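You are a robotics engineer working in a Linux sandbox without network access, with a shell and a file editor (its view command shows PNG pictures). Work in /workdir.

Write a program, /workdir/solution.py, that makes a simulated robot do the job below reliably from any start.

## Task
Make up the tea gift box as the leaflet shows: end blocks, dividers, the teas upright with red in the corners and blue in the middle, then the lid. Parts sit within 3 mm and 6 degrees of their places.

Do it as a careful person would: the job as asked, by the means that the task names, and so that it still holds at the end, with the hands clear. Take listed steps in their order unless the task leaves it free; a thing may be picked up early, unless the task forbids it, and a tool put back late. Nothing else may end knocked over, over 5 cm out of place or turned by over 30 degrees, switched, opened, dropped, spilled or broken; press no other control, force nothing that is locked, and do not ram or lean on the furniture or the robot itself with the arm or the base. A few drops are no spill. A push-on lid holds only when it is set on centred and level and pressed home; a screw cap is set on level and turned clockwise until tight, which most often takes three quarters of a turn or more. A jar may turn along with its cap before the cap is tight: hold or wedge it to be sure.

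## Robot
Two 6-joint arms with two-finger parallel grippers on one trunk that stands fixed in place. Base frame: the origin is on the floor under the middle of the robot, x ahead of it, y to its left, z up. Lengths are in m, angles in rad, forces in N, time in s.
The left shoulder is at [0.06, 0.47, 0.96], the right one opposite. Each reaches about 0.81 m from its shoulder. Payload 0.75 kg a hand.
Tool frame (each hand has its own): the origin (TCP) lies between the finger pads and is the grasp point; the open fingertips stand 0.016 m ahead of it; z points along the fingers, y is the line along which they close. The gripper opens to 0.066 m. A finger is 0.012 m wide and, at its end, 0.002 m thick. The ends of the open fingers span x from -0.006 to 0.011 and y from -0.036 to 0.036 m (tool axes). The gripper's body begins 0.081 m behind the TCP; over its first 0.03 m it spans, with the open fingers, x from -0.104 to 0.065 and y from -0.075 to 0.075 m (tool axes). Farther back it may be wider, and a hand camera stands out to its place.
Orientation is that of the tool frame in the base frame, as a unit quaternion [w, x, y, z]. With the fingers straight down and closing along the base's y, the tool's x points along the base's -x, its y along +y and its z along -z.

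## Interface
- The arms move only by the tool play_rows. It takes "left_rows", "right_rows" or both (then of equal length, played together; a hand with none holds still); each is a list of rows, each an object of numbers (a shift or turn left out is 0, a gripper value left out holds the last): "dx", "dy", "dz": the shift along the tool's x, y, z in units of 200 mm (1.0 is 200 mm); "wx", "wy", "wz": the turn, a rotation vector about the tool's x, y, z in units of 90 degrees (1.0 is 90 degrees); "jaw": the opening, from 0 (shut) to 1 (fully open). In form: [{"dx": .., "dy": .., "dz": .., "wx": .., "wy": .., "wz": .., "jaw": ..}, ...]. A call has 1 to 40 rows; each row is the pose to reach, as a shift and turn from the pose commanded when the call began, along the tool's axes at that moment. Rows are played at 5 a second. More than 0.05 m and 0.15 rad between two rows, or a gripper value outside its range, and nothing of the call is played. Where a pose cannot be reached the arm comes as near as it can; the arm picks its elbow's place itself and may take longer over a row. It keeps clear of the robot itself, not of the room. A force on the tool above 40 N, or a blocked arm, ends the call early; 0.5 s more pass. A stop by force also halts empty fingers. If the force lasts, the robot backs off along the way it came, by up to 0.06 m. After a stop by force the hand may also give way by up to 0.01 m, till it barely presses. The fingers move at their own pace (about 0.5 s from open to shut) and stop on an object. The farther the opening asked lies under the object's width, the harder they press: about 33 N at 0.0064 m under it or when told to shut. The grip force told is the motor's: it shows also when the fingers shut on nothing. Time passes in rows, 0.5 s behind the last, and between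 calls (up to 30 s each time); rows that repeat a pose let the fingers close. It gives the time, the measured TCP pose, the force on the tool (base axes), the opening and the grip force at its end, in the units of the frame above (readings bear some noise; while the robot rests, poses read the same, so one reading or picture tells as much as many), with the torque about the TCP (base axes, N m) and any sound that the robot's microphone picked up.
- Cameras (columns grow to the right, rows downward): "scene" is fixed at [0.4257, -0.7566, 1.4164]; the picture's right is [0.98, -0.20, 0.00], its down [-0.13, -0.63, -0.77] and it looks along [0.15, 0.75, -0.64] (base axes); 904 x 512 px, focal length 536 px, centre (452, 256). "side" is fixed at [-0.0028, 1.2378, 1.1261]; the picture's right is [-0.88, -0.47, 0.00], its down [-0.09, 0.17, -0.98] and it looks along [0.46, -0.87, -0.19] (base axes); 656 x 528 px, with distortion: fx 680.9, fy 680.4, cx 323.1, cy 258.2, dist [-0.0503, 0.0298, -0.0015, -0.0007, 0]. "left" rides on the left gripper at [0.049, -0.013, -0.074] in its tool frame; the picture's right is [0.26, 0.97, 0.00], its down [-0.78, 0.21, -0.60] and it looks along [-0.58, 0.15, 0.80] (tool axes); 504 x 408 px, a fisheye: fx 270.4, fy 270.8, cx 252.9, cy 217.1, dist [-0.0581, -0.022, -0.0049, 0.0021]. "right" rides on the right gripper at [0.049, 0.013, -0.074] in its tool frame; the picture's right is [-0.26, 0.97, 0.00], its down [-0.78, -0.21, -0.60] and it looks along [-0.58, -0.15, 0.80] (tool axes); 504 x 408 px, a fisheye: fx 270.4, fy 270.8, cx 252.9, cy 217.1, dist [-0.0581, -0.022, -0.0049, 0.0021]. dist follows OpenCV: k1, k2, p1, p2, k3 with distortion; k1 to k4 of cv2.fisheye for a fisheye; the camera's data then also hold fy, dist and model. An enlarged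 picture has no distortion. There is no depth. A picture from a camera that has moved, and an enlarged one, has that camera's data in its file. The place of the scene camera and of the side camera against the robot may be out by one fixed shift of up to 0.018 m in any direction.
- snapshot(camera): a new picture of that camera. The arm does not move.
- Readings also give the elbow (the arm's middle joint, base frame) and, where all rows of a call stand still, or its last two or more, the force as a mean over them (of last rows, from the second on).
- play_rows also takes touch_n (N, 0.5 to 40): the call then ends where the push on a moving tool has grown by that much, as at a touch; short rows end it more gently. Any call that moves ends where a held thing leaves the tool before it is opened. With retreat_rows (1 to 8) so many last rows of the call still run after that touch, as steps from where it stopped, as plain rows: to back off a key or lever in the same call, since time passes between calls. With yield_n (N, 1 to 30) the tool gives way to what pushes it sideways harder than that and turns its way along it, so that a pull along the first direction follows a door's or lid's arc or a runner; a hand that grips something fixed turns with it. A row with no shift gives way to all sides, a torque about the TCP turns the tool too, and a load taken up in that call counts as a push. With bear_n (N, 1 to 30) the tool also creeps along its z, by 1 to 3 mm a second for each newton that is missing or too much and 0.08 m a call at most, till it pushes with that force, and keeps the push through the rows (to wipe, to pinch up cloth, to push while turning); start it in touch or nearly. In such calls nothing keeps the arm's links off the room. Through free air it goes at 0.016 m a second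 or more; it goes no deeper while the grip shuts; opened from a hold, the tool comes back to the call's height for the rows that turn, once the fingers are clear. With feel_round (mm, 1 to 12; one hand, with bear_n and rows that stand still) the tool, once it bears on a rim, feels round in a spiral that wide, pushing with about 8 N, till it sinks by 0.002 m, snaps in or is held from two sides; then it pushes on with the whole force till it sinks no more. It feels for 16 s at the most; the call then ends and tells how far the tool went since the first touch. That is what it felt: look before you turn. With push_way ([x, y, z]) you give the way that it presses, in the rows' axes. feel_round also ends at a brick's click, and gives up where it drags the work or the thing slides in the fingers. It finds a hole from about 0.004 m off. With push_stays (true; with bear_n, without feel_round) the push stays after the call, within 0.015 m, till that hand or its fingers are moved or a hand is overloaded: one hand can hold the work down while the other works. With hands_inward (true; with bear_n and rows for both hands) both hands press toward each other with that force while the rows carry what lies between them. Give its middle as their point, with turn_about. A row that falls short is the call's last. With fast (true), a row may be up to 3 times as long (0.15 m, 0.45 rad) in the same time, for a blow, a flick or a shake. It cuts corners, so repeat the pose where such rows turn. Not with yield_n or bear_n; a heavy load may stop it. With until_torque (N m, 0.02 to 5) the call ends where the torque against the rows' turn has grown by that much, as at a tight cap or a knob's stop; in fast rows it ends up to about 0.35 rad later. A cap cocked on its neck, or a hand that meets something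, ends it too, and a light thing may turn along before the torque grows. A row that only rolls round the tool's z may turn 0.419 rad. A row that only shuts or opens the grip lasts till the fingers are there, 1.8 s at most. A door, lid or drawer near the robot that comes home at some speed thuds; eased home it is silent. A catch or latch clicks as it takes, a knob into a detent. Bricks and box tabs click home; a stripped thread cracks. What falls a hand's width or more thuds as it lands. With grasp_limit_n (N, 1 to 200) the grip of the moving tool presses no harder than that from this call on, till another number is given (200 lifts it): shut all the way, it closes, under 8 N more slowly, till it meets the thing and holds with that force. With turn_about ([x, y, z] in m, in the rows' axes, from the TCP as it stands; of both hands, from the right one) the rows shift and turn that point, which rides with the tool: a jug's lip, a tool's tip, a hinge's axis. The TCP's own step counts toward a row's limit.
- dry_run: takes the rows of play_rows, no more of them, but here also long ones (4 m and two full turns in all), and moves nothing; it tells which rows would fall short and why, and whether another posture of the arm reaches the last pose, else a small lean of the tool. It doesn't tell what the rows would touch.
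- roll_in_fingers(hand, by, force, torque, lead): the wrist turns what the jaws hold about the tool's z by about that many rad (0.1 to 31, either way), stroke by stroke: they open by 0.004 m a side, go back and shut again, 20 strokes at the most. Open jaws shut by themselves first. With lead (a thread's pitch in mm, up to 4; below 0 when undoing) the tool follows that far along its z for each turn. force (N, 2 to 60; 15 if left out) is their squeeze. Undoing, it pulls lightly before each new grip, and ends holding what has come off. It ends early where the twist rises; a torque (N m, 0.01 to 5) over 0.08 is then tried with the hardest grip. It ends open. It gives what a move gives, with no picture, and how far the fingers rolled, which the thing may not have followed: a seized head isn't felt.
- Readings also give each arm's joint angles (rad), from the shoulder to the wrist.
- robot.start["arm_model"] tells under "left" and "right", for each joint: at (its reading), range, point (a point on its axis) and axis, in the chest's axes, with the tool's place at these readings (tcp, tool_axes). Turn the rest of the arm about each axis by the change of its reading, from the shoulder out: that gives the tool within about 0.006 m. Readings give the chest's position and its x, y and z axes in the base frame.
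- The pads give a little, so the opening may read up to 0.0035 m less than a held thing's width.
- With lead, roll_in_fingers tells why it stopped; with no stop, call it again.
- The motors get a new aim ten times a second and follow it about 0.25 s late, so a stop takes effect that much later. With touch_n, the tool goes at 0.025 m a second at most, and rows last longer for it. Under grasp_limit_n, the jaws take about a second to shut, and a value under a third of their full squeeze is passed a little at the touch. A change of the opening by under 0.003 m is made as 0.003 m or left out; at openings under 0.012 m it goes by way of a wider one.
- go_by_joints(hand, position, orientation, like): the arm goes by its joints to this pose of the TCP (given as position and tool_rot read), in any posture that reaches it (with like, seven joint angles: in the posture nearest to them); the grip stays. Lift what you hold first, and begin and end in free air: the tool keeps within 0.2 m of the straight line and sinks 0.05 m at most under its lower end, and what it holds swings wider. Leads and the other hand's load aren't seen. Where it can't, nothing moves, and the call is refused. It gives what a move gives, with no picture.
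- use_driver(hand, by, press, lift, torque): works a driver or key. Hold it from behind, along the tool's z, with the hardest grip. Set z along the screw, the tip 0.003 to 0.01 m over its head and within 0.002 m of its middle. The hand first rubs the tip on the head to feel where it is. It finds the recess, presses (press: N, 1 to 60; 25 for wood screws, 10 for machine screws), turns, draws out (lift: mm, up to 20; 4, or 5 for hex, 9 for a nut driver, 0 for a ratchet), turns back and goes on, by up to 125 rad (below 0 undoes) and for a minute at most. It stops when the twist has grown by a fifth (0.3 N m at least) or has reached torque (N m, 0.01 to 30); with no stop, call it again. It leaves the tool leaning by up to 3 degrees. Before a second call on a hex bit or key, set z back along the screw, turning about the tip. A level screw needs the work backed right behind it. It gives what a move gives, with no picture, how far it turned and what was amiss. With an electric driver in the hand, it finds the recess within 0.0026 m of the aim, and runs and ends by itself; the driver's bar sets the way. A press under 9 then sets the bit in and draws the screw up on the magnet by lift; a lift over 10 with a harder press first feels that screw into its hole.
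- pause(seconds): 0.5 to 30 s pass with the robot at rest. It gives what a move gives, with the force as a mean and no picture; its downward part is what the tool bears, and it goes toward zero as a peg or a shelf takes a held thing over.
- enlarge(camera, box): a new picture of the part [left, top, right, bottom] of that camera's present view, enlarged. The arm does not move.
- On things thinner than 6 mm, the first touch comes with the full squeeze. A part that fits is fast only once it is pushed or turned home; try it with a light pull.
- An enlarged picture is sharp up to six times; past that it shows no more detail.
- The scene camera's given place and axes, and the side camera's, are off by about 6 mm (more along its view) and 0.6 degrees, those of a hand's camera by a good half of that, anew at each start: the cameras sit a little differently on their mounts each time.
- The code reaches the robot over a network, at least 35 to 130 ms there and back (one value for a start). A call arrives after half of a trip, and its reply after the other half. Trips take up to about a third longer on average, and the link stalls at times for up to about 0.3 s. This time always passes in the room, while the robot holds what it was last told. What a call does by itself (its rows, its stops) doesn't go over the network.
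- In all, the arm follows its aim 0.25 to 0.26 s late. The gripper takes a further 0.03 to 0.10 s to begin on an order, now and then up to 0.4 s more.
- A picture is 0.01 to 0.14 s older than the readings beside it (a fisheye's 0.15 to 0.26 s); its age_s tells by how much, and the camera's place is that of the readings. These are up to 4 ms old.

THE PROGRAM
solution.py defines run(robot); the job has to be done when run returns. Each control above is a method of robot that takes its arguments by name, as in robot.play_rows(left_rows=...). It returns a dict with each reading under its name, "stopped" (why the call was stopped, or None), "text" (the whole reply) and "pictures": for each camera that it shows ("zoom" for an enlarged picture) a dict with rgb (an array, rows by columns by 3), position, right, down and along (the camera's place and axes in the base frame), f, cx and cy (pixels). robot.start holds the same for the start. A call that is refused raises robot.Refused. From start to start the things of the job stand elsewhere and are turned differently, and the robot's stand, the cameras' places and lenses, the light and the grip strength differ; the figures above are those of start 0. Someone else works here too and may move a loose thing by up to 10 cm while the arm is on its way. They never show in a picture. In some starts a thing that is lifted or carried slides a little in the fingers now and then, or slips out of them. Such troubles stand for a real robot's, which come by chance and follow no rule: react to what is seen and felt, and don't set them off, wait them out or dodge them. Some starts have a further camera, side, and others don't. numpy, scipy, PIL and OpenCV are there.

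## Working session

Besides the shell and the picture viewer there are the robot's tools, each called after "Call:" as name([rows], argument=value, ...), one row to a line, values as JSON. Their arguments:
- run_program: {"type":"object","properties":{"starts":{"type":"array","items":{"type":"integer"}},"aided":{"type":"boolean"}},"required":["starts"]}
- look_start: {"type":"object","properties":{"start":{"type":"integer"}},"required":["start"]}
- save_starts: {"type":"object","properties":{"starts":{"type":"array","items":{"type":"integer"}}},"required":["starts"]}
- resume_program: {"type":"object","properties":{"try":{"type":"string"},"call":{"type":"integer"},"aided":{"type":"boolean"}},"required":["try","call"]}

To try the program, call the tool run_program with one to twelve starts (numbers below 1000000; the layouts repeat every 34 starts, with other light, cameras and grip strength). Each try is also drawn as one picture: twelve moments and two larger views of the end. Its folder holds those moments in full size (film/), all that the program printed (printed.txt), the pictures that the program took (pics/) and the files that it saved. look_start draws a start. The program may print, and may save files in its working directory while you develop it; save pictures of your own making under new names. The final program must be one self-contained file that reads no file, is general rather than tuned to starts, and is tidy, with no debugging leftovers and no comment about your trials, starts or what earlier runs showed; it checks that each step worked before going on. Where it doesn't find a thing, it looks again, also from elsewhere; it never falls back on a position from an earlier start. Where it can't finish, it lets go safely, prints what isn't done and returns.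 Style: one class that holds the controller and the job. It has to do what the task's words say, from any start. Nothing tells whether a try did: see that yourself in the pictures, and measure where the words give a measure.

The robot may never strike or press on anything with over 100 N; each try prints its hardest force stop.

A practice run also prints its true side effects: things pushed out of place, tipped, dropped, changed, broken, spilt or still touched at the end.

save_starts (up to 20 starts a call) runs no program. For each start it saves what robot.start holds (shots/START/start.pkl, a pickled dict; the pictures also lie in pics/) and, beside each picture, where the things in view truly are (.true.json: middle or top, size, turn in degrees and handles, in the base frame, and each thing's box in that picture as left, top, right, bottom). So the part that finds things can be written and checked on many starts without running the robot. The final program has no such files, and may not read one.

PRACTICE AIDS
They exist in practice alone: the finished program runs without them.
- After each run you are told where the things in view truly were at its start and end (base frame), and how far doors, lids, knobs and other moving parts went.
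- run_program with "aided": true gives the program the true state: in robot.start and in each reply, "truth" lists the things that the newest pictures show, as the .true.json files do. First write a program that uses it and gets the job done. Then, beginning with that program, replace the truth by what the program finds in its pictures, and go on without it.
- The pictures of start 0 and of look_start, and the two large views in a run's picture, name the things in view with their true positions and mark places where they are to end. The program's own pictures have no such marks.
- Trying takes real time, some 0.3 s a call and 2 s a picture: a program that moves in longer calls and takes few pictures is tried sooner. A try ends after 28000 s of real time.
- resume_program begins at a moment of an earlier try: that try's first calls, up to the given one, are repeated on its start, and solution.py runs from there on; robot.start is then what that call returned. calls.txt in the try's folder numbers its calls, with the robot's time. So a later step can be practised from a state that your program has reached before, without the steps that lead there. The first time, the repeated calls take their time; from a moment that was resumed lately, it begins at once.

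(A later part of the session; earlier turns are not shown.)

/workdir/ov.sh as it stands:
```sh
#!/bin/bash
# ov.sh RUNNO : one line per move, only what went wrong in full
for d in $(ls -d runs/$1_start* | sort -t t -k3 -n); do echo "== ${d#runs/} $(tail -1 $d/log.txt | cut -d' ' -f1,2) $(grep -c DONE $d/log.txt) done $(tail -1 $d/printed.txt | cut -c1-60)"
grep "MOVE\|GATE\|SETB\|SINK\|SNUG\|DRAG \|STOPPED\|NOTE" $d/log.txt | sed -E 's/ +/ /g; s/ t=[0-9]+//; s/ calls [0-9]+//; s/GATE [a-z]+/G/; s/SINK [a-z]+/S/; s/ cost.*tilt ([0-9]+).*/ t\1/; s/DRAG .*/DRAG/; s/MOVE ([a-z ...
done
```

Call:
run_program(starts=[60,61,62,63,64,65,66,67,68,69,70,71])

```text
start 60: the program ran to its end; ended at 1582 s after 1073 calls; force stops 0; side effects: none; picture: runs/026_start60/film.png
truly, at the start (base frame, m): tea gift box middle [0.386, 0.159, 0.76], turned 63.0 degrees; grooved end block middle [0.534, -0.049, 0.768], turned -103.0 degrees; grooved end block middle [0.531, -0.279, 0.768], turned 117.0 degrees; long divider middle [0.321, 0.424, 0.768], turned -93.0 degrees; cross divider middle [0.353, 0.422, 0.768], turned -93.0 degrees; long divider middle [0.384, 0.42, 0.768], turned -93.0 degrees; cross divider middle [0.416, 0.419, 0.768], turned -93.0 degrees; little tea carton middle [0.353, -0.019, 0.766], turned 62.0 degrees; tea tube middle [0.402, -0.198, 0.766], turned -107.0 degrees; little tea carton middle [0.621, -0.408, 0.766], turned 25.0 degrees; tea tube middle [0.33, -0.099, 0.766], turned -106.0 degrees; little tea carton middle [0.562, -0.167, 0.766], turned -79.0 degrees; tea tube middle [0.637, 0.101, 0.766], turned -169.0 degrees; little tea carton middle [0.331, -0.168, 0.766], turned -163.0 degrees; tea tube middle [0.561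, 0.034, 0.766], turned -7.0 degrees; little tea carton middle [0.447, -0.419, 0.766], turned 74.0 degrees
truly, at the end (base frame, m): tea gift box middle [0.431, 0.074, 0.76], turned 158.0 degrees; grooved end block middle [0.503, 0.045, 0.772], turned -22.0 degrees; grooved end block middle [0.359, 0.102, 0.772], turned 158.0 degrees; long divider middle [0.423, 0.051, 0.762], turned -21.0 degrees; cross divider middle [0.454, 0.065, 0.762], turned -112.0 degrees; long divider middle [0.441, 0.095, 0.762], turned -22.0 degrees; cross divider middle [0.41, 0.082, 0.762], turned -112.0 degrees; little tea carton middle [0.353, -0.019, 0.766], turned 62.0 degrees; tea tube middle [0.414, 0.029, 0.77], turned -106.0 degrees; little tea carton middle [0.621, -0.408, 0.766], turned 25.0 degrees; tea tube middle [0.449, 0.118, 0.77], turned -89.0 degrees; little tea carton middle [0.562, -0.167, 0.766], turned -79.0 degrees; tea tube middle [0.39, 0.092, 0.77], turned -168.0 degrees; little tea carton middle [0.331, -0.168, 0.766], turned -163.0 degrees; tea tube middle [0.475, 0.058, 0.77], turned -13.0 degrees; little tea carton middle [0.447, -0.419, 0.766], turned 74.0 degrees
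Setback: a yellow is not found
Setback: a yellow is not found
Setback: a yellow is not found
Setback: a yellow is not found
Setback: a yellow is not found
Setback: a yellow is not found
Setback: a yellow is not found
Setback: a yellow is not found
Setback: a yellow is not found
Not done, still to be put in: blue, red, red, red, red, lid

start 61: the program ran to its end; ended at 1359 s after 1053 calls; force stops 0; side effects: none; picture: runs/026_start61/film.png
truly, at the start (base frame, m): tea gift box middle [0.613, 0.191, 0.76], turned 97.0 degrees; grooved end block middle [0.575, 0.037, 0.768], turned -116.0 degrees; grooved end block middle [0.6, -0.067, 0.768], turned 82.0 degrees; long divider middle [0.32, 0.298, 0.768], turned -97.0 degrees; cross divider middle [0.352, 0.294, 0.768], turned -97.0 degrees; long divider middle [0.383, 0.29, 0.768], turned -97.0 degrees; cross divider middle [0.415, 0.286, 0.768], turned -97.0 degrees; little tea carton middle [0.318, -0.364, 0.766], turned 61.0 degrees; tea tube middle [0.3, 0.002, 0.766], turned 36.0 degrees; little tea carton middle [0.395, -0.091, 0.766], turned -12.0 degrees; tea tube middle [0.425, -0.171, 0.766], turned -10.0 degrees; little tea carton middle [0.343, -0.187, 0.766], turned 8.0 degrees; tea tube middle [0.418, 0.134, 0.766], turned -12.0 degrees; little tea carton middle [0.476, -0.358, 0.766], turned -165.0 degrees; tea tube middle [0.451, 0.044, 0.766], turned 109.0 degrees; little tea carton middle [0.335, -0.291, 0.766], turned 36.0 degrees
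truly, at the end (base frame, m): tea gift box middle [0.555, 0.296, 0.76], turned -117.0 degrees; grooved end block middle [0.521, 0.227, 0.772], turned -117.0 degrees; grooved end block middle [0.591, 0.364, 0.772], turned 63.0 degrees; long divider middle [0.577, 0.285, 0.762], turned 63.0 degrees; cross divider middle [0.566, 0.317, 0.762], turned -26.0 degrees; long divider middle [0.534, 0.306, 0.762], turned 63.0 degrees; cross divider middle [0.545, 0.275, 0.762], turned -26.0 degrees; little tea carton middle [0.576, 0.232, 0.77], turned 154.0 degrees; tea tube middle [0.533, 0.255, 0.77], turned -13.0 degrees; little tea carton middle [0.533, 0.359, 0.77], turned 153.0 degrees; tea tube middle [0.598, 0.276, 0.77], turned 18.0 degrees; little tea carton middle [0.555, 0.297, 0.77], turned 154.0 degrees; tea tube middle [0.514, 0.318, 0.77], turned 15.0 degrees; little tea carton middle [0.62, 0.316, 0.77], turned -117.0 degrees; tea tube middle [0.577, 0.338, 0.77], turned -156.0 degrees; little tea carton middle [0.491, 0.274, 0.77], turned -117.0 degrees
Setback: it is not seen which way round the rack stands
Setback: it is not seen which way round the rack stands
Setback: it is not seen which way round the rack stands
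Setback: it is not seen which way round the rack stands
Setback: the long is not seen where it should be
Setback: the long is not seen where it should be
Setback: the long is not seen where it should be
Setback: the long is not seen where it should be
Setback: the long is not seen where it should be
Setback: a pose is beyond the left arm
The gift box is made up.

start 62: the program ran to its end; ended at 939 s after 772 calls; force stops 0; side effects: none; picture: runs/026_start62/film.png
truly, at the start (base frame, m): tea gift box middle [0.49, 0.12, 0.76], turned -90.0 degrees; grooved end block middle [0.635, 0.039, 0.768], turned 176.0 degrees; grooved end block middle [0.493, -0.11, 0.768], turned 26.0 degrees; long divider middle [0.309, 0.386, 0.768], turned -88.0 degrees; cross divider middle [0.341, 0.387, 0.768], turned -88.0 degrees; long divider middle [0.373, 0.388, 0.768], turned -88.0 degrees; cross divider middle [0.405, 0.39, 0.768], turned -88.0 degrees; little tea carton middle [0.575, -0.391, 0.766], turned -160.0 degrees; tea tube middle [0.314, 0.026, 0.766], turned -141.0 degrees; little tea carton middle [0.33, -0.272, 0.766], turned -146.0 degrees; tea tube middle [0.602, -0.126, 0.766], turned -15.0 degrees; little tea carton middle [0.577, -0.277, 0.766], turned 19.0 degrees; tea tube middle [0.358, -0.141, 0.766], turned -159.0 degrees; little tea carton middle [0.342, -0.046, 0.766], turned 171.0 degrees; tea tube middle [0.696, -0.193, 0.766], turned 137.0 degrees; little tea carton middle [0.491, -0.334, 0.766], turned -88.0 degrees
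truly, at the end (base frame, m): tea gift box middle [0.443, 0.0, 0.76], turned -71.0 degrees; grooved end block middle [0.419, 0.072, 0.772], turned 107.0 degrees; grooved end block middle [0.468, -0.073, 0.772], turned -71.0 degrees; long divider middle [0.466, 0.007, 0.762], turned -71.0 degrees; cross divider middle [0.436, 0.022, 0.762], turned 18.0 degrees; long divider middle [0.421, -0.008, 0.762], turned -71.0 degrees; cross divider middle [0.451, -0.023, 0.762], turned 18.0 degrees; little tea carton middle [0.384, 0.029, 0.77], turned -72.0 degrees; tea tube middle [0.429, 0.045, 0.77], turned 179.0 degrees; little tea carton middle [0.502, -0.031, 0.77], turned -71.0 degrees; tea tube middle [0.459, -0.046, 0.77], turned 46.0 degrees; little tea carton middle [0.443, 0.0, 0.77], turned 19.0 degrees; tea tube middle [0.397, -0.017, 0.77], turned -156.0 degrees; little tea carton middle [0.474, 0.058, 0.77], turned 107.0 degrees; tea tube middle [0.488, 0.016, 0.77], turned 162.0 degrees; little tea carton middle [0.413, -0.061, 0.77], turned 19.0 degrees
Setback: stopped in row 4 (right hand): the held thing left the tool; the commanded pose is now the measured one
Setback: the lid does not go in
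The gift box is made up.

start 63: the program ran to its end; ended at 785 s after 758 calls; force stops 0; side effects: none; picture: runs/026_start63/film.png
truly, at the start (base frame, m): tea gift box middle [0.39, 0.046, 0.76], turned -40.0 degrees; grooved end block middle [0.621, 0.049, 0.768], turned -180.0 degrees; grooved end block middle [0.638, -0.421, 0.768], turned -115.0 degrees; long divider middle [0.306, 0.265, 0.768], turned -76.0 degrees; cross divider middle [0.337, 0.273, 0.768], turned -76.0 degrees; long divider middle [0.368, 0.28, 0.768], turned -76.0 degrees; cross divider middle [0.399, 0.288, 0.768], turned -76.0 degrees; little tea carton middle [0.44, -0.276, 0.766], turned -172.0 degrees; tea tube middle [0.571, -0.515, 0.766], turned -100.0 degrees; little tea carton middle [0.433, -0.515, 0.766], turned 57.0 degrees; tea tube middle [0.426, -0.405, 0.766], turned 153.0 degrees; little tea carton middle [0.619, -0.16, 0.766], turned 156.0 degrees; tea tube middle [0.641, -0.288, 0.766], turned 167.0 degrees; little tea carton middle [0.476, -0.204, 0.766], turned 26.0 degrees; tea tube middle [0.314, -0.145, 0.766], turned -100.0 degrees; little tea carton middle [0.736, -0.304, 0.766], turned -109.0 degrees
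truly, at the end (base frame, m): tea gift box middle [0.401, -0.043, 0.76], turned -136.0 degrees; grooved end block middle [0.455, 0.011, 0.772], turned 43.0 degrees; grooved end block middle [0.346, -0.097, 0.772], turned -136.0 degrees; long divider middle [0.416, -0.06, 0.762], turned -135.0 degrees; cross divider middle [0.416, -0.027, 0.762], turned 134.0 degrees; long divider middle [0.384, -0.026, 0.762], turned -136.0 degrees; cross divider middle [0.383, -0.059, 0.762], turned 134.0 degrees; little tea carton middle [0.466, -0.045, 0.77], turned -137.0 degrees; tea tube middle [0.367, -0.078, 0.77], turned -58.0 degrees; little tea carton middle [0.401, -0.112, 0.77], turned 134.0 degrees; tea tube middle [0.368, -0.009, 0.77], turned -156.0 degrees; little tea carton middle [0.401, -0.043, 0.77], turned -136.0 degrees; tea tube middle [0.434, -0.011, 0.77], turned -164.0 degrees; little tea carton middle [0.334, -0.043, 0.77], turned 44.0 degrees; tea tube middle [0.434, -0.078, 0.77], turned -116.0 degrees; little tea carton middle [0.402, 0.023, 0.77], turned 43.0 degrees
Setback: a pose is beyond the right arm
Setback: a pose is beyond the right arm
The gift box is made up.

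start 64: the program ran to its end; ended at 725 s after 677 calls; force stops 0; side effects: none; picture: runs/026_start64/film.png
truly, at the start (base frame, m): tea gift box middle [0.407, 0.007, 0.76], turned 78.0 degrees; grooved end block middle [0.586, 0.059, 0.768], turned 89.0 degrees; grooved end block middle [0.413, -0.159, 0.768], turned 101.0 degrees; long divider middle [0.31, 0.288, 0.768], turned -95.0 degrees; cross divider middle [0.342, 0.285, 0.768], turned -95.0 degrees; long divider middle [0.373, 0.282, 0.768], turned -95.0 degrees; cross divider middle [0.405, 0.279, 0.768], turned -95.0 degrees; little tea carton middle [0.453, -0.226, 0.766], turned -58.0 degrees; tea tube middle [0.361, -0.281, 0.766], turned -90.0 degrees; little tea carton middle [0.482, -0.384, 0.766], turned -155.0 degrees; tea tube middle [0.478, -0.498, 0.766], turned -115.0 degrees; little tea carton middle [0.641, -0.121, 0.766], turned 105.0 degrees; tea tube middle [0.544, -0.057, 0.766], turned -23.0 degrees; little tea carton middle [0.533, -0.287, 0.766], turned 33.0 degrees; tea tube middle [0.524, -0.177, 0.766], turned 83.0 degrees; little tea carton middle [0.342, -0.397, 0.766], turned 144.0 degrees
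truly, at the end (base frame, m): tea gift box middle [0.363, -0.06, 0.76], turned 95.0 degrees; grooved end block middle [0.355, 0.015, 0.772], turned 96.0 degrees; grooved end block middle [0.371, -0.137, 0.772], turned -85.0 degrees; long divider middle [0.34, -0.063, 0.762], turned -84.0 degrees; cross divider middle [0.361, -0.037, 0.762], turned 6.0 degrees; long divider middle [0.387, -0.058, 0.762], turned -84.0 degrees; cross divider middle [0.365, -0.084, 0.762], turned 6.0 degrees; little tea carton middle [0.321, -0.113, 0.77], turned 5.0 degrees; tea tube middle [0.37, -0.108, 0.77], turned -57.0 degrees; little tea carton middle [0.312, -0.018, 0.77], turned -84.0 degrees; tea tube middle [0.316, -0.065, 0.77], turned -79.0 degrees; little tea carton middle [0.362, -0.06, 0.77], turned 96.0 degrees; tea tube middle [0.358, -0.014, 0.77], turned 18.0 degrees; little tea carton middle [0.407, -0.009, 0.77], turned 96.0 degrees; tea tube middle [0.41, -0.055, 0.77], turned 164.0 degrees; little tea carton middle [0.415, -0.104, 0.77], turned -175.0 degrees
Setback: the yellow has moved
The gift box is made up.

start 65: the program ran to its end; ended at 882 s after 829 calls; force stops 0; side effects: none; picture: runs/026_start65/film.png
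truly, at the start (base frame, m): tea gift box middle [0.561, 0.018, 0.76], turned -89.0 degrees; grooved end block middle [0.7, 0.144, 0.768], turned -175.0 degrees; grooved end block middle [0.569, -0.224, 0.768], turned -96.0 degrees; long divider middle [0.348, 0.291, 0.768], turned -79.0 degrees; cross divider middle [0.379, 0.297, 0.768], turned -79.0 degrees; long divider middle [0.411, 0.303, 0.768], turned -79.0 degrees; cross divider middle [0.442, 0.309, 0.768], turned -79.0 degrees; little tea carton middle [0.375, -0.44, 0.766], turned 77.0 degrees; tea tube middle [0.627, -0.164, 0.766], turned 47.0 degrees; little tea carton middle [0.529, -0.301, 0.766], turned 89.0 degrees; tea tube middle [0.581, -0.477, 0.766], turned -32.0 degrees; little tea carton middle [0.365, -0.162, 0.766], turned 105.0 degrees; tea tube middle [0.527, -0.12, 0.766], turned -130.0 degrees; little tea carton middle [0.362, 0.036, 0.766], turned -144.0 degrees; tea tube middle [0.774, -0.352, 0.766], turned 162.0 degrees; little tea carton middle [0.662, -0.479, 0.766], turned -171.0 degrees
truly, at the end (base frame, m): tea gift box middle [0.429, 0.014, 0.76], turned -38.0 degrees; grooved end block middle [0.369, 0.061, 0.772], turned 142.0 degrees; grooved end block middle [0.49, -0.034, 0.772], turned -38.0 degrees; long divider middle [0.444, 0.032, 0.762], turned -38.0 degrees; cross divider middle [0.412, 0.028, 0.762], turned 52.0 degrees; long divider middle [0.416, -0.005, 0.762], turned -38.0 degrees; cross divider middle [0.449, -0.001, 0.762], turned 52.0 degrees; little tea carton middle [0.437, -0.053, 0.77], turned 52.0 degrees; tea tube middle [0.393, 0.043, 0.77], turned 115.0 degrees; little tea carton middle [0.422, 0.079, 0.77], turned 142.0 degrees;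 tea tube middle [0.4, -0.023, 0.77], turned 21.0 degrees; little tea carton middle [0.429, 0.014, 0.77], turned 143.0 degrees; tea tube middle [0.458, 0.052, 0.77], turned -116.0 degrees; little tea carton middle [0.364, 0.005, 0.77], turned -128.0 degrees; tea tube middle [0.466, -0.014, 0.77], turned -160.0 degrees; little tea carton middle [0.495, 0.023, 0.77], turned -128.0 degrees
Setback: the block is not seen where it should be
The gift box is made up.

start 66: the program ran to its end; ended at 743 s after 713 calls; force stops 0; side effects: none; picture: runs/026_start66/film.png
truly, at the start (base frame, m): tea gift box middle [0.561, -0.027, 0.76], turned 151.0 degrees; grooved end block middle [0.647, -0.163, 0.768], turned -89.0 degrees; grooved end block middle [0.706, -0.295, 0.768], turned 45.0 degrees; long divider middle [0.403, 0.25, 0.768], turned -85.0 degrees; cross divider middle [0.435, 0.253, 0.768], turned -85.0 degrees; long divider middle [0.467, 0.256, 0.768], turned -85.0 degrees; cross divider middle [0.499, 0.259, 0.768], turned -85.0 degrees; little tea carton middle [0.494, -0.386, 0.766], turned 40.0 degrees; tea tube middle [0.385, -0.204, 0.766], turned 146.0 degrees; little tea carton middle [0.585, -0.258, 0.766], turned -55.0 degrees; tea tube middle [0.593, -0.339, 0.766], turned -168.0 degrees; little tea carton middle [0.578, -0.451, 0.766], turned 161.0 degrees; tea tube middle [0.7, -0.456, 0.766], turned -1.0 degrees; little tea carton middle [0.459, -0.203, 0.766], turned 11.0 degrees; tea tube middle [0.598, -0.533, 0.766], turned -96.0 degrees; little tea carton middle [0.443, -0.295, 0.766], turned -36.0 degrees
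truly, at the end (base frame, m): tea gift box middle [0.457, -0.067, 0.76], turned 93.0 degrees; grooved end block middle [0.462, -0.143, 0.772], turned -87.0 degrees; grooved end block middle [0.452, 0.01, 0.772], turned 93.0 degrees; long divider middle [0.48, -0.066, 0.762], turned 93.0 degrees; cross divider middle [0.458, -0.09, 0.762], turned 3.0 degrees; long divider middle [0.433, -0.068, 0.762], turned -87.0 degrees; cross divider middle [0.455, -0.043, 0.762], turned 3.0 degrees; little tea carton middle [0.507, -0.11, 0.77], turned 93.0 degrees; tea tube middle [0.409, -0.067, 0.77], turned 165.0 degrees; little tea carton middle [0.502, -0.017, 0.77], turned 2.0 degrees; tea tube middle [0.504, -0.064, 0.77], turned -126.0 degrees; little tea carton middle [0.458, -0.065, 0.77], turned -87.0 degrees; tea tube middle [0.454, -0.019, 0.77], turned 70.0 degrees; little tea carton middle [0.407, -0.021, 0.77], turned 3.0 degrees; tea tube middle [0.458, -0.113, 0.77], turned -26.0 degrees; little tea carton middle [0.411, -0.114, 0.77], turned 2.0 degrees
The gift box is made up.

start 67: the program ran to its end; ended at 835 s after 754 calls; force stops 0; side effects: none; picture: runs/026_start67/film.png
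truly, at the start (base frame, m): tea gift box middle [0.549, 0.052, 0.76], turned 97.0 degrees; grooved end block middle [0.639, -0.08, 0.768], turned 88.0 degrees; grooved end block middle [0.603, -0.16, 0.768], turned 72.0 degrees; long divider middle [0.303, 0.332, 0.768], turned -93.0 degrees; cross divider middle [0.335, 0.33, 0.768], turned -93.0 degrees; long divider middle [0.367, 0.328, 0.768], turned -93.0 degrees; cross divider middle [0.399, 0.327, 0.768], turned -93.0 degrees; little tea carton middle [0.321, -0.35, 0.766], turned -180.0 degrees; tea tube middle [0.313, -0.022, 0.766], turned 48.0 degrees; little tea carton middle [0.318, -0.16, 0.766], turned 92.0 degrees; tea tube middle [0.426, -0.072, 0.766], turned -173.0 degrees; little tea carton middle [0.549, -0.419, 0.766], turned 37.0 degrees; tea tube middle [0.725, -0.239, 0.766], turned -115.0 degrees; little tea carton middle [0.446, -0.394, 0.766], turned 139.0 degrees; tea tube middle [0.39, -0.286, 0.766], turned 25.0 degrees; little tea carton middle [0.653, -0.298, 0.766], turned -65.0 degrees
truly, at the end (base frame, m): tea gift box middle [0.398, -0.021, 0.76], turned -171.0 degrees; grooved end block middle [0.321, -0.034, 0.772], turned -171.0 degrees; grooved end block middle [0.472, -0.01, 0.772], turned 7.0 degrees; long divider middle [0.393, 0.002, 0.762], turned 9.0 degrees; cross divider middle [0.374, -0.025, 0.762], turned -81.0 degrees; long divider middle [0.4, -0.045, 0.762], turned 9.0 degrees; cross divider middle [0.42, -0.018, 0.762], turned -81.0 degrees; little tea carton middle [0.343, 0.019, 0.77], turned -171.0 degrees; tea tube middle [0.404, -0.069, 0.77], turned 36.0 degrees; little tea carton middle [0.449, -0.061, 0.77], turned 8.0 degrees; tea tube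 middle [0.389, 0.026, 0.77], turned -156.0 degrees; little tea carton middle [0.397, -0.022, 0.77], turned 9.0 degrees; tea tube middle [0.444, -0.015, 0.77], turned -84.0 degrees; little tea carton middle [0.359, -0.076, 0.77], turned 99.0 degrees; tea tube middle [0.351, -0.03, 0.77], turned -3.0 degrees; little tea carton middle [0.436, 0.031, 0.77], turned -82.0 degrees
Setback: a yellow is not found
Setback: the lid does not go in
The gift box is made up.

start 68: the program ran to its end; ended at 937 s after 867 calls; force stops 0; side effects: none; picture: runs/026_start68/film.png
truly, at the start (base frame, m): tea gift box middle [0.53, 0.131, 0.76], turned -30.0 degrees; grooved end block middle [0.699, 0.091, 0.768], turned 22.0 degrees; grooved end block middle [0.699, -0.129, 0.768], turned -76.0 degrees; long divider middle [0.407, 0.381, 0.768], turned -99.0 degrees; cross divider middle [0.438, 0.376, 0.768], turned -99.0 degrees; long divider middle [0.47, 0.371, 0.768], turned -99.0 degrees; cross divider middle [0.502, 0.366, 0.768], turned -99.0 degrees; little tea carton middle [0.416, -0.375, 0.766], turned -68.0 degrees; tea tube middle [0.593, -0.057, 0.766], turned 158.0 degrees; little tea carton middle [0.705, -0.269, 0.766], turned 84.0 degrees; tea tube middle [0.491, -0.064, 0.766], turned -93.0 degrees; little tea carton middle [0.612, -0.373, 0.766], turned -101.0 degrees; tea tube middle [0.575, -0.281, 0.766], turned 64.0 degrees; little tea carton middle [0.426, -0.125, 0.766], turned 89.0 degrees; tea tube middle [0.431, -0.284, 0.766], turned 129.0 degrees; little tea carton middle [0.582, -0.138, 0.766], turned -157.0 degrees
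truly, at the end (base frame, m): tea gift box middle [0.446, -0.035, 0.76], turned -83.0 degrees; grooved end block middle [0.438, 0.04, 0.772], turned 96.0 degrees; grooved end block middle [0.455, -0.112, 0.772], turned -83.0 degrees; long divider middle [0.47, -0.034, 0.762], turned -83.0 degrees; cross divider middle [0.449, -0.059, 0.762], turned 6.0 degrees; long divider middle [0.423, -0.039, 0.762], turned -83.0 degrees; cross divider middle [0.443, -0.013, 0.762], turned 6.0 degrees; little tea carton middle [0.394, 0.005, 0.77], turned 8.0 degrees; tea tube middle [0.442, 0.011, 0.77], turned 179.0 degrees; little tea carton middle [0.489, 0.016, 0.77], turned 96.0 degrees; tea tube middle [0.4, -0.043, 0.77], turned -131.0 degrees; little tea carton middle [0.445, -0.035, 0.77], turned -83.0 degrees; tea tube middle [0.492, -0.03, 0.77], turned 77.0 degrees; little tea carton middle [0.404, -0.087, 0.77], turned 97.0 degrees; tea tube middle [0.453, -0.084, 0.77], turned -153.0 degrees; little tea carton middle [0.499, -0.078, 0.77], turned -83.0 degrees
Setback: the cross does not go in
Setback: the yellow has moved
Setback: the yellow has moved
Setback: stopped in row 7 (left hand): the held thing left the tool; the commanded pose is now the measured one
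Setback: the lid does not go in
Setback: the lid does not go in
The gift box is made up.

start 69: the program ran to its end; ended at 740 s after 690 calls; force stops 0; side effects: none; picture: runs/026_start69/film.png
truly, at the start (base frame, m): tea gift box middle [0.503, 0.043, 0.76], turned 119.0 degrees; grooved end block middle [0.538, -0.121, 0.768], turned -81.0 degrees; grooved end block middle [0.564, -0.184, 0.768], turned -98.0 degrees; long divider middle [0.321, 0.311, 0.768], turned -73.0 degrees; cross divider middle [0.352, 0.321, 0.768], turned -73.0 degrees; long divider middle [0.382, 0.33, 0.768], turned -73.0 degrees; cross divider middle [0.413, 0.339, 0.768], turned -73.0 degrees; little tea carton middle [0.513, -0.252, 0.766], turned -113.0 degrees; tea tube middle [0.367, -0.333, 0.766], turned 167.0 degrees; little tea carton middle [0.506, -0.327, 0.766], turned -176.0 degrees; tea tube middle [0.339, -0.199, 0.766], turned 131.0 degrees; little tea carton middle [0.332, -0.473, 0.766], turned 179.0 degrees; tea tube middle [0.357, -0.112, 0.766], turned -155.0 degrees; little tea carton middle [0.351, 0.12, 0.766], turned -176.0 degrees; tea tube middle [0.599, -0.248, 0.766], turned -46.0 degrees; little tea carton middle [0.29, 0.027, 0.766], turned -143.0 degrees
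truly, at the end (base frame, m): tea gift box middle [0.418, -0.012, 0.76], turned 157.0 degrees; grooved end block middle [0.488, -0.042, 0.772], turned -23.0 degrees; grooved end block middle [0.347, 0.018, 0.772], turned 158.0 degrees; long divider middle [0.409, -0.034, 0.762], turned 157.0 degrees; cross divider middle [0.44, -0.021, 0.762], turned -113.0 degrees; long divider middle [0.427, 0.01, 0.762], turned 157.0 degrees; cross divider middle [0.397, -0.003, 0.762], turned -113.0 degrees; little tea carton middle [0.443, -0.073, 0.77], turned 157.0 degrees; tea tube middle [0.461, -0.03, 0.77], turned 151.0 degrees; little tea carton middle [0.355, -0.038, 0.77], turned 158.0 degrees; tea tube middle [0.401, -0.056, 0.77], turned 131.0 degrees; little tea carton middle [0.419, -0.011, 0.77], turned -113.0 degrees; tea tube middle [0.375, 0.006, 0.77], turned 145.0 degrees; little tea carton middle [0.48, 0.014, 0.77], turned 158.0 degrees; tea tube middle [0.437, 0.031, 0.77], turned -16.0 degrees; little tea carton middle [0.392, 0.052, 0.77], turned -113.0 degrees
The gift box is made up.

start 70: the program ran to its end; ended at 902 s after 790 calls; force stops 0; side effects: none; picture: runs/026_start70/film.png
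truly, at the start (base frame, m): tea gift box middle [0.568, 0.108, 0.76], turned -50.0 degrees; grooved end block middle [0.485, -0.111, 0.768], turned 94.0 degrees; grooved end block middle [0.504, -0.385, 0.768], turned 97.0 degrees; long divider middle [0.351, 0.328, 0.768], turned -78.0 degrees; cross divider middle [0.382, 0.335, 0.768], turned -78.0 degrees; long divider middle [0.413, 0.341, 0.768], turned -78.0 degrees; cross divider middle [0.445, 0.348, 0.768], turned -78.0 degrees; little tea carton middle [0.465, -0.199, 0.766], turned -21.0 degrees; tea tube middle [0.36, -0.012, 0.766], turned 82.0 degrees; little tea carton middle [0.302, -0.213, 0.766], turned 157.0 degrees; tea tube middle [0.324, -0.307, 0.766], turned 84.0 degrees; little tea carton middle [0.766, -0.303, 0.766], turned -47.0 degrees; tea tube middle [0.373, -0.104, 0.766], turned -27.0 degrees; little tea carton middle [0.503, -0.454, 0.766], turned -13.0 degrees; tea tube middle [0.444, -0.309, 0.766], turned -18.0 degrees; little tea carton middle [0.643, -0.327, 0.766], turned -62.0 degrees
truly, at the end (base frame, m): tea gift box middle [0.375, -0.048, 0.76], turned -180.0 degrees; grooved end block middle [0.297, -0.049, 0.772], turned -180.0 degrees; grooved end block middle [0.451, -0.048, 0.772], turned -1.0 degrees; long divider middle [0.374, -0.072, 0.762], turned 0.0 degrees; cross divider middle [0.397, -0.048, 0.762], turned -90.0 degrees; long divider middle [0.374, -0.024, 0.762], turned 0.0 degrees; cross divider middle [0.35, -0.048, 0.762], turned -90.0 degrees; little tea carton middle [0.42, -0.096, 0.77], turned -1.0 degrees; tea tube middle [0.328, -0.05, 0.77], turned 28.0 degrees; little tea carton middle [0.328, -0.097, 0.77], turned 91.0 degrees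; tea tube middle [0.375, -0.095, 0.77], turned 92.0 degrees; little tea carton middle [0.375, -0.048, 0.77], turned -180.0 degrees; tea tube middle [0.376, -0.001, 0.77], turned -15.0 degrees; little tea carton middle [0.328, -0.003, 0.77], turned 0.0 degrees; tea tube middle [0.422, -0.049, 0.77], turned -10.0 degrees; little tea carton middle [0.42, -0.001, 0.77], turned -90.0 degrees
Setback: the blue is not seen where it should be
Setback: the lid does not go in
Setback: the lid does not go in
The gift box is made up.

start 71: the program ran to its end; ended at 808 s after 732 calls; force stops 0; side effects: none; picture: runs/026_start71/film.png
truly, at the start (base frame, m): tea gift box middle [0.496, 0.148, 0.76], turned 1.0 degrees; grooved end block middle [0.642, 0.015, 0.768], turned -10.0 degrees; grooved end block middle [0.572, -0.185, 0.768], turned 133.0 degrees; long divider middle [0.387, 0.344, 0.768], turned -94.0 degrees; cross divider middle [0.419, 0.341, 0.768], turned -94.0 degrees; long divider middle [0.451, 0.339, 0.768], turned -94.0 degrees; cross divider middle [0.483, 0.337, 0.768], turned -94.0 degrees; little tea carton middle [0.498, -0.313, 0.766], turned 129.0 degrees; tea tube middle [0.745, -0.338, 0.766], turned 68.0 degrees; little tea carton middle [0.351, -0.356, 0.766], turned 112.0 degrees; tea tube middle [0.515, 0.0, 0.766], turned -156.0 degrees; little tea carton middle [0.617, -0.329, 0.766], turned -168.0 degrees; tea tube middle [0.423, -0.07, 0.766], turned -177.0 degrees; little tea carton middle [0.59, -0.437, 0.766], turned 127.0 degrees; tea tube middle [0.439, -0.21, 0.766], turned 137.0 degrees; little tea carton middle [0.469, -0.48, 0.766], turned 35.0 degrees
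truly, at the end (base frame, m): tea gift box middle [0.403, -0.063, 0.76], turned -92.0 degrees; grooved end block middle [0.4, -0.14, 0.772], turned -92.0 degrees; grooved end block middle [0.406, 0.014, 0.772], turned 87.0 degrees; long divider middle [0.38, -0.061, 0.762], turned -92.0 degrees; cross divider middle [0.404, -0.039, 0.762], turned 178.0 degrees; long divider middle [0.427, -0.064, 0.762], turned -92.0 degrees; cross divider middle [0.402, -0.086, 0.762], turned 178.0 degrees; little tea carton middle [0.353, -0.107, 0.77], turned 178.0 degrees; tea tube middle [0.404, -0.016, 0.77], turned 117.0 degrees; little tea carton middle [0.449, -0.113, 0.77], turned 178.0 degrees; tea tube middle [0.451, -0.066, 0.77], turned -142.0 degrees; little tea carton middle [0.402, -0.063, 0.77], turned 178.0 degrees; tea tube middle [0.355, -0.062, 0.77], turned 159.0 degrees; little tea carton middle [0.453, -0.018, 0.77], turned -93.0 degrees; tea tube middle [0.402, -0.11, 0.77], turned -173.0 degrees; little tea carton middle [0.358, -0.015, 0.77], turned 88.0 degrees
The gift box is made up.
```

```bash
cd /workdir && ./ov.sh 026; ls runs/026_start62 runs/026_start62/film
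```

```text
== 026_start60 #1073 t=1582 10 done Not done, still to be put in: blue, red, red, red, red, lid
 DRAG
  #46 M blo r0 t35 | G 40 ok | NOTE survey right 1 ['block'] | NOTE survey left 4 ['block'] | NOTE survey right 5 ['block']
 DRAG blo
  #155 M lon l3 t7 | G 67 X | G 67 X | G 67 X | G 67 X | G 67 ok | G 54 ok | S 5 ok
  #234 M lon l2 t14 | G 67 X | G 67 ok | G 54 ok | S 5 ok
 cro cro yel yel yel
  #469 M yel l6 t35 | G 60 ok | G 40 ok | S 13 ok | NOTE survey left 1 ['yellow'] | NOTE survey left 4 ['yellow'] | NOTE survey right 5 ['yellow'] | NOTE survey left 4 ['yellow'] | NOTE survey right 5 ['yellow'] | NOTE survey left 4 ['yellow'] | NOTE survey ri
== 026_start61 #1053 t=1358 22 done The gift box is made up.
   | !it is not seen which way round the rack stands | !it is not seen which way round the rack stands | !it is not seen which way round the rack stands | !it is not seen which way round the rack stands
 DRAG
  #146 M blo rNone t35 | NOTE survey right 1 ['block'] | NOTE survey left 4 ['block']
 blo DRAG blo SNUG
  #262 M lon l2 t14 | G 67 X | G 67 ok | G 54 X | G 54 X | G 54 X | G 54 ok | S 5 ok
  #330 M lon l3 t21 | !long is not seen
  #335 M lon l3 t21 | !long is not seen
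  #341 M lon l3 t21 | !long is not seen
  #347 M lon l3 t21 | !long is not seen
  #353 M lon l3 t14 | !long is not seen
  #360 M lon l3 t14 | G 67 X | G 67 ok | G 54 X | G 54 X | G 54 X | G 54 X | G 54 ok | !a pose is beyond the left arm | NOTE again 1 | NOTE true up | G 67 X | G 67 X | G 67 ok | G 54 X | G 54 ok | S 5 ok
 DRAG cro
  #527 M cro l4 t7 | NOTE true up | G 40 ok | S 5 ok
 yel yel yel stage-yel yel stage-blu
  #754 M blu l10 t7 | G 60 ok | G 40 X | G 40 X | G 40 ok | S 21 ok
 red stage-red red stage-red red stage-red
  #977 M red l12 t21 | G 60 ok | G 40 ok | S 25 ok | NOTE survey left 1 ['lid']
 lid
== 026_start62 #772 t=939 18 done The gift box is made up.
 stage-blo DRAG blo DRAG stage-blo blo SNUG lon
  #230 M lon l3 t14 | G 67 X | G 67 ok | G 54 ok | S 5 ok
 DRAG cro cro DRAG yel yel
  #453 M yel r9 t35 | STOP | !SLIP | NOTE survey right 1 ['yellow']
 yel yel blu red red red red
  #719 M lid l15 t21 | G X | !lid does not go in | NOTE again 1 | S 23 ok | G ok
== 026_start63 #758 t=785 19 done The gift box is made up.
 blo stage-blo blo lon lon cro cro DRAG yel yel yel yel
  #437 M blu r10 t28 | G 60 ok | G 40 X | G 40 X | G 40 X | G 40 ok | !a pose is beyond the right arm | NOTE again 1 | G 60 ok | !a pose is beyond the right arm | NOTE again 2
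 blu red red red stage-red red lid
== 026_start64 #677 t=725 16 done The gift box is made up.
 blo
  #65 M blo l1 t35 | G 40 ok | NOTE survey left 1 ['lid']
 DRAG lon lon cro cro DRAG yel yel
  #351 M yel r9 t14 | !yellow has moved
  #353 M yel r9 t14 | G 60 ok | G 40 X | G 40 X | G 40 ok | S 13 ok
 yel blu red red
  #554 M red r12 t21 | G 60 ok | G 40 X | G 40 X | G 40 ok | S 17 ok
 red lid
== 026_start65 #829 t=882 19 done The gift box is made up.
 DRAG
  #46 M blo r0 t28 | !block is not seen
 blo stage-blo blo SNUG DRAG lon
  #206 M lon l3 t14 | G 67 ok | G 54 X | G 67 ok | G 54 ok | S 5 ok
 cro cro stage-red DRAG yel yel yel stage-yel yel blu red red
  #642 M red r14 t28 | G 60 ok | G 40 X | G 40 X | G 40 X | G 40 ok | S 25 ok
  #700 M red r12 t28 | G 60 ok | G 40 X | G 40 X | G 40 X | G 40 X | G 40 X | G 40 ok | S 25 ok
 lid
== 026_start66 #713 t=743 17 done The gift box is made up.
 DRAG blo stage-blo blo lon lon DRAG cro cro DRAG DRAG DRAG yel
  #367 M yel r6 t14 | G 60 ok | G 40 ok | S 21 ok | NOTE survey right 1 ['blue']
 yel yel
  #479 M blu r10 t21 | G 60 ok | G 40 X | G 40 ok | S 21 ok
 red red red red lid
== 026_start67 #754 t=835 19 done The gift box is made up.
   | !a yellow is not found
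 DRAG blo stage-blo DRAG blo lon lon cro cro stage-yel stage-yel DRAG yel yel yel yel blu red red red red
  #701 M lid l15 t21 | G X | !lid does not go in | NOTE again 1 | S 23 ok | G ok
== 026_start68 #867 t=937 21 done The gift box is made up.
 DRAG stage-blo blo stage-blo blo
  #154 M lon l3 t14 | G 67 X | G 67 X | G 67 ok | G 54 ok | S 5 ok
  #211 M lon l2 t14 | G 67 ok | G 54 X | G 54 ok | S 5 ok
 DRAG cro
  #304 M cro l4 t14 | G 40 ok | S 5 X | !cross does not go in | NOTE again 1 | G 40 ok | S 5 ok
  #353 M yel rNone t14 | !yellow has moved
 DRAG
  #370 M yel r9 t21 | !yellow has moved
 stage-red stage-yel DRAG yel yel yel yel blu red red red red
  #751 M lid l15 t35 | STOP | !SLIP | NOTE survey left 1 ['lid']
  #776 M lid l15 t35 | G X | !lid does not go in | NOTE again 1 | G X | !lid does not go in | NOTE again 2
 lid
== 026_start69 #690 t=740 17 done The gift box is made up.
 blo DRAG blo DRAG lon lon cro cro stage-red DRAG yel yel yel yel blu
  #502 M red l13 t7 | G 60 ok | G 40 X | G 40 ok | S 21 ok
 red red
  #615 M red l11 t21 | G 60 ok | G 40 X | G 40 ok | S 21 ok
 lid
== 026_start70 #790 t=902 20 done The gift box is made up.
 DRAG blo stage-yel DRAG blo lon lon cro cro stage-yel DRAG yel yel yel yel
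  #491 M blu rNone t45 | !blue is not seen
 blu red red red red
  #697 M lid l15 t21 | G X | !lid does not go in | NOTE again 1 | G X | !lid does not go in | NOTE again 2
 lid
== 026_start71 #732 t=808 20 done The gift box is made up.
 stage-blo blo stage-blo blo
  #137 M lon l2 t7 | G 67 X | G 67 ok | G 54 ok | S 5 ok
  #187 M lon l3 t7 | G 67 X | G 67 ok | G 54 X | G 54 ok | S 5 ok
 cro cro stage-yel stage-yel DRAG yel yel yel yel blu red red red red lid
runs/026_start62:
calls.txt
film
film.png
log.pkl
log.txt
pics
printed.txt
solution.py
st

runs/026_start62/film:
00_0s.png
01_37s.png
02_86s.png
03_111s.png
04_164s.png
05_212s.png
06_318s.png
07_395s.png
08_542s.png
09_678s.png
10_886s.png
11_939s.png
```

View /workdir/runs/026_start62/film.png

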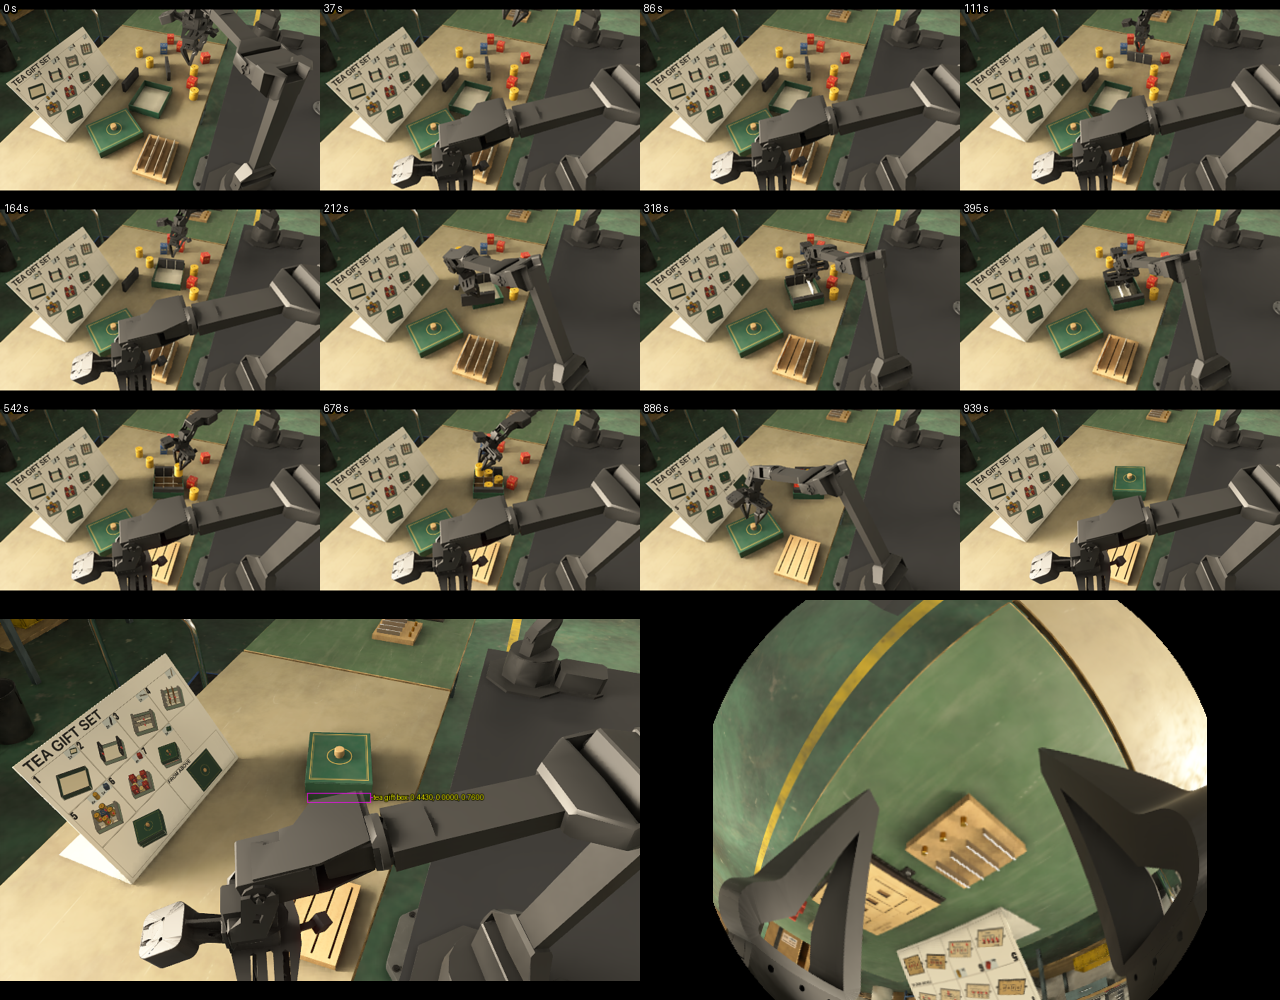

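```bash
cd /workdir && cat lg.sh; grep -n "STEP\|MOVE\|DONE\|SURVEY\|NOTE\|SIDE" runs/026_start60/log.txt | head -70 | cut -c1-150; grep "yel!NO\|yel?" runs/026_start60/log.txt | head -20 | cut -c1-220
```

```text
#!/bin/bash
# lg.sh RUN from to [m]: compact log between two call numbers
awk -v a=$2 -v b=$3 '{n=substr($1,2)+0} n>=a && n<=b' runs/$1/log.txt | ( [ "$4" = m ] && cat || grep -v " move " ) | sed -E 's/ t=[0-9]+ +/ /; s/\([0-9.]+,[0-9.]+,[0-9]+\)//g; s/ +/ /g; s/\[ /[/g; s/([0-9]\.[0-9])[0-9]/\1/g; s/in hand/H/; s/seat/S/' | cut -c1-${W:-200}
1:#2 t=2 STEP 0
2:#2 t=2 SURVEY left 4 
21:#12 t=18 SURVEY right 5 
35:#25 t=62 SIDE rack [0.38 0.43] 87 evidence -6.6
39:#28 t=70 SIDE block [ 0.54 -0.05] 77 evidence 4.0
42:#30 t=72 SIDE block [ 0.54 -0.05] 77 evidence 3.5
63:#46 t=94 MOVE block right place 0 cost 5.8 tilt 35 [ 0.54 -0.05]
100:#80 t=128 DONE block [-1.3   0.76  0.82 -0.03 -0.19  0.19]
101:#80 t=128 STEP 1
102:#80 t=128 NOTE survey right 1 ['block']
106:#83 t=137 NOTE survey left 4 ['block']
116:#92 t=150 NOTE survey right 5 ['block']
130:#105 t=177 SIDE block [ 0.54 -0.28] 117 evidence -5.1
147:#119 t=201 MOVE block right place 1 cost 2.2 tilt 28 [ 0.54 -0.28]
186:#155 t=233 DONE block [ 0.3  -1.08  0.34  0.01 -0.06 -0.07]
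187:#155 t=233 STEP 2
188:#155 t=233 MOVE long left place 3 cost 0.4 tilt 7 [0.39 0.42]
276:#234 t=343 DONE long [0.16 0.06 0.39 0.71 0.02 0.15]
277:#234 t=343 STEP 3
278:#234 t=343 MOVE long left place 2 cost 0.8 tilt 14 [0.33 0.43]
334:#284 t=411 DONE long [ 0.38  0.29  0.3   0.38 -0.06  0.72]
335:#284 t=411 STEP 4
336:#284 t=411 MOVE cross left place 4 cost 0.4 tilt 7 [0.42 0.42]
371:#315 t=442 DONE cross [ 0.27  1.05  0.49 -0.04 -0.38 -0.84]
372:#315 t=442 STEP 5
373:#315 t=442 MOVE cross left place 5 cost 1.6 tilt 7 [0.36 0.43]
410:#348 t=474 DONE cross [-0.72  1.32  0.66 -0.37 -0.37 -0.68]
411:#348 t=474 STEP 6
412:#348 t=474 MOVE yellow left place 9 cost 1.3 tilt 21 [ 0.33 -0.1 ]
456:#387 t=511 DONE yellow [ 0.12  0.62  0.63 -0.11  0.35 -0.  ]
457:#387 t=511 STEP 7
458:#387 t=511 MOVE yellow right place 8 cost 1.4 tilt 21 [ 0.41 -0.2 ]
502:#426 t=544 DONE yellow [-1.06 -0.89  0.58 -0.09 -0.1   0.  ]
503:#426 t=544 STEP 8
504:#426 t=544 MOVE yellow left place 7 cost 2.2 tilt 28 [0.57 0.04]
552:#469 t=586 DONE yellow [ 0.84  0.88  0.35 -0.58 -0.08 -0.  ]
553:#469 t=586 STEP 9
554:#469 t=586 MOVE yellow left place 6 cost 5.3 tilt 35 [0.65 0.1 ]
596:#506 t=614 DONE yellow [ 1.72  1.17  0.53 -0.1   0.1  -0.  ]
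597:#506 t=614 STEP 10
598:#506 t=614 NOTE survey left 1 ['yellow']
602:#509 t=623 NOTE survey left 4 ['yellow']
612:#518 t=637 NOTE survey right 5 ['yellow']
624:#529 t=655 NOTE survey left 4 ['yellow']
634:#538 t=670 NOTE survey right 5 ['yellow']
646:#549 t=688 NOTE survey left 4 ['yellow']
656:#558 t=703 NOTE survey right 5 ['yellow']
669:#569 t=722 STEP 10
670:#569 t=722 NOTE survey left 1 ['yellow']
674:#572 t=732 NOTE survey left 4 ['yellow']
684:#581 t=745 NOTE survey right 5 ['yellow']
696:#592 t=763 NOTE survey left 4 ['yellow']
706:#601 t=778 NOTE survey right 5 ['yellow']
718:#612 t=797 NOTE survey left 4 ['yellow']
728:#621 t=812 NOTE survey right 5 ['yellow']
741:#632 t=830 STEP 10
742:#632 t=830 NOTE survey left 1 ['yellow']
746:#635 t=840 NOTE survey left 4 ['yellow']
756:#644 t=854 NOTE survey right 5 ['yellow']
768:#655 t=873 NOTE survey left 4 ['yellow']
778:#664 t=888 NOTE survey right 5 ['yellow']
790:#675 t=906 NOTE survey left 4 ['yellow']
800:#684 t=921 NOTE survey right 5 ['yellow']
813:#695 t=939 STEP 10
814:#695 t=939 NOTE survey left 1 ['yellow']
818:#698 t=949 NOTE survey left 4 ['yellow']
828:#707 t=962 NOTE survey right 5 ['yellow']
840:#718 t=980 NOTE survey left 4 ['yellow']
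850:#727 t=996 NOTE survey right 5 ['yellow']
862:#738 t=1014 NOTE survey left 4 ['yellow']
#12 t=18    look l rac(0.86,1.0,20) lid(0.94,0.8,18) box(0.97,1.0,16) blo?(0.98,0.4,1) yel?(1.00,0.3,2)** 
#12 t=18    look l rac(0.85,1.0,20) lid(0.94,0.8,18) box(0.97,1.0,16) yel?(1.00,0.3,2)** 
#431 t=558    look l yel?(0.99,1.0,7) blo(0.92,1.0,2) yel(0.92,1.0,5) 
#457 t=576    eye E: box(0.87,1.0,10) yel?(1.00,0.0,1) | in hand [ 1.01 -0.12  2.79  0.04  0.61 -0.35] seat [ 0.53  0.56 30.73  0.14 -0.36 -0.09]
#473 t=590    look l yel!NO(0.55,0.9,7)** 
```

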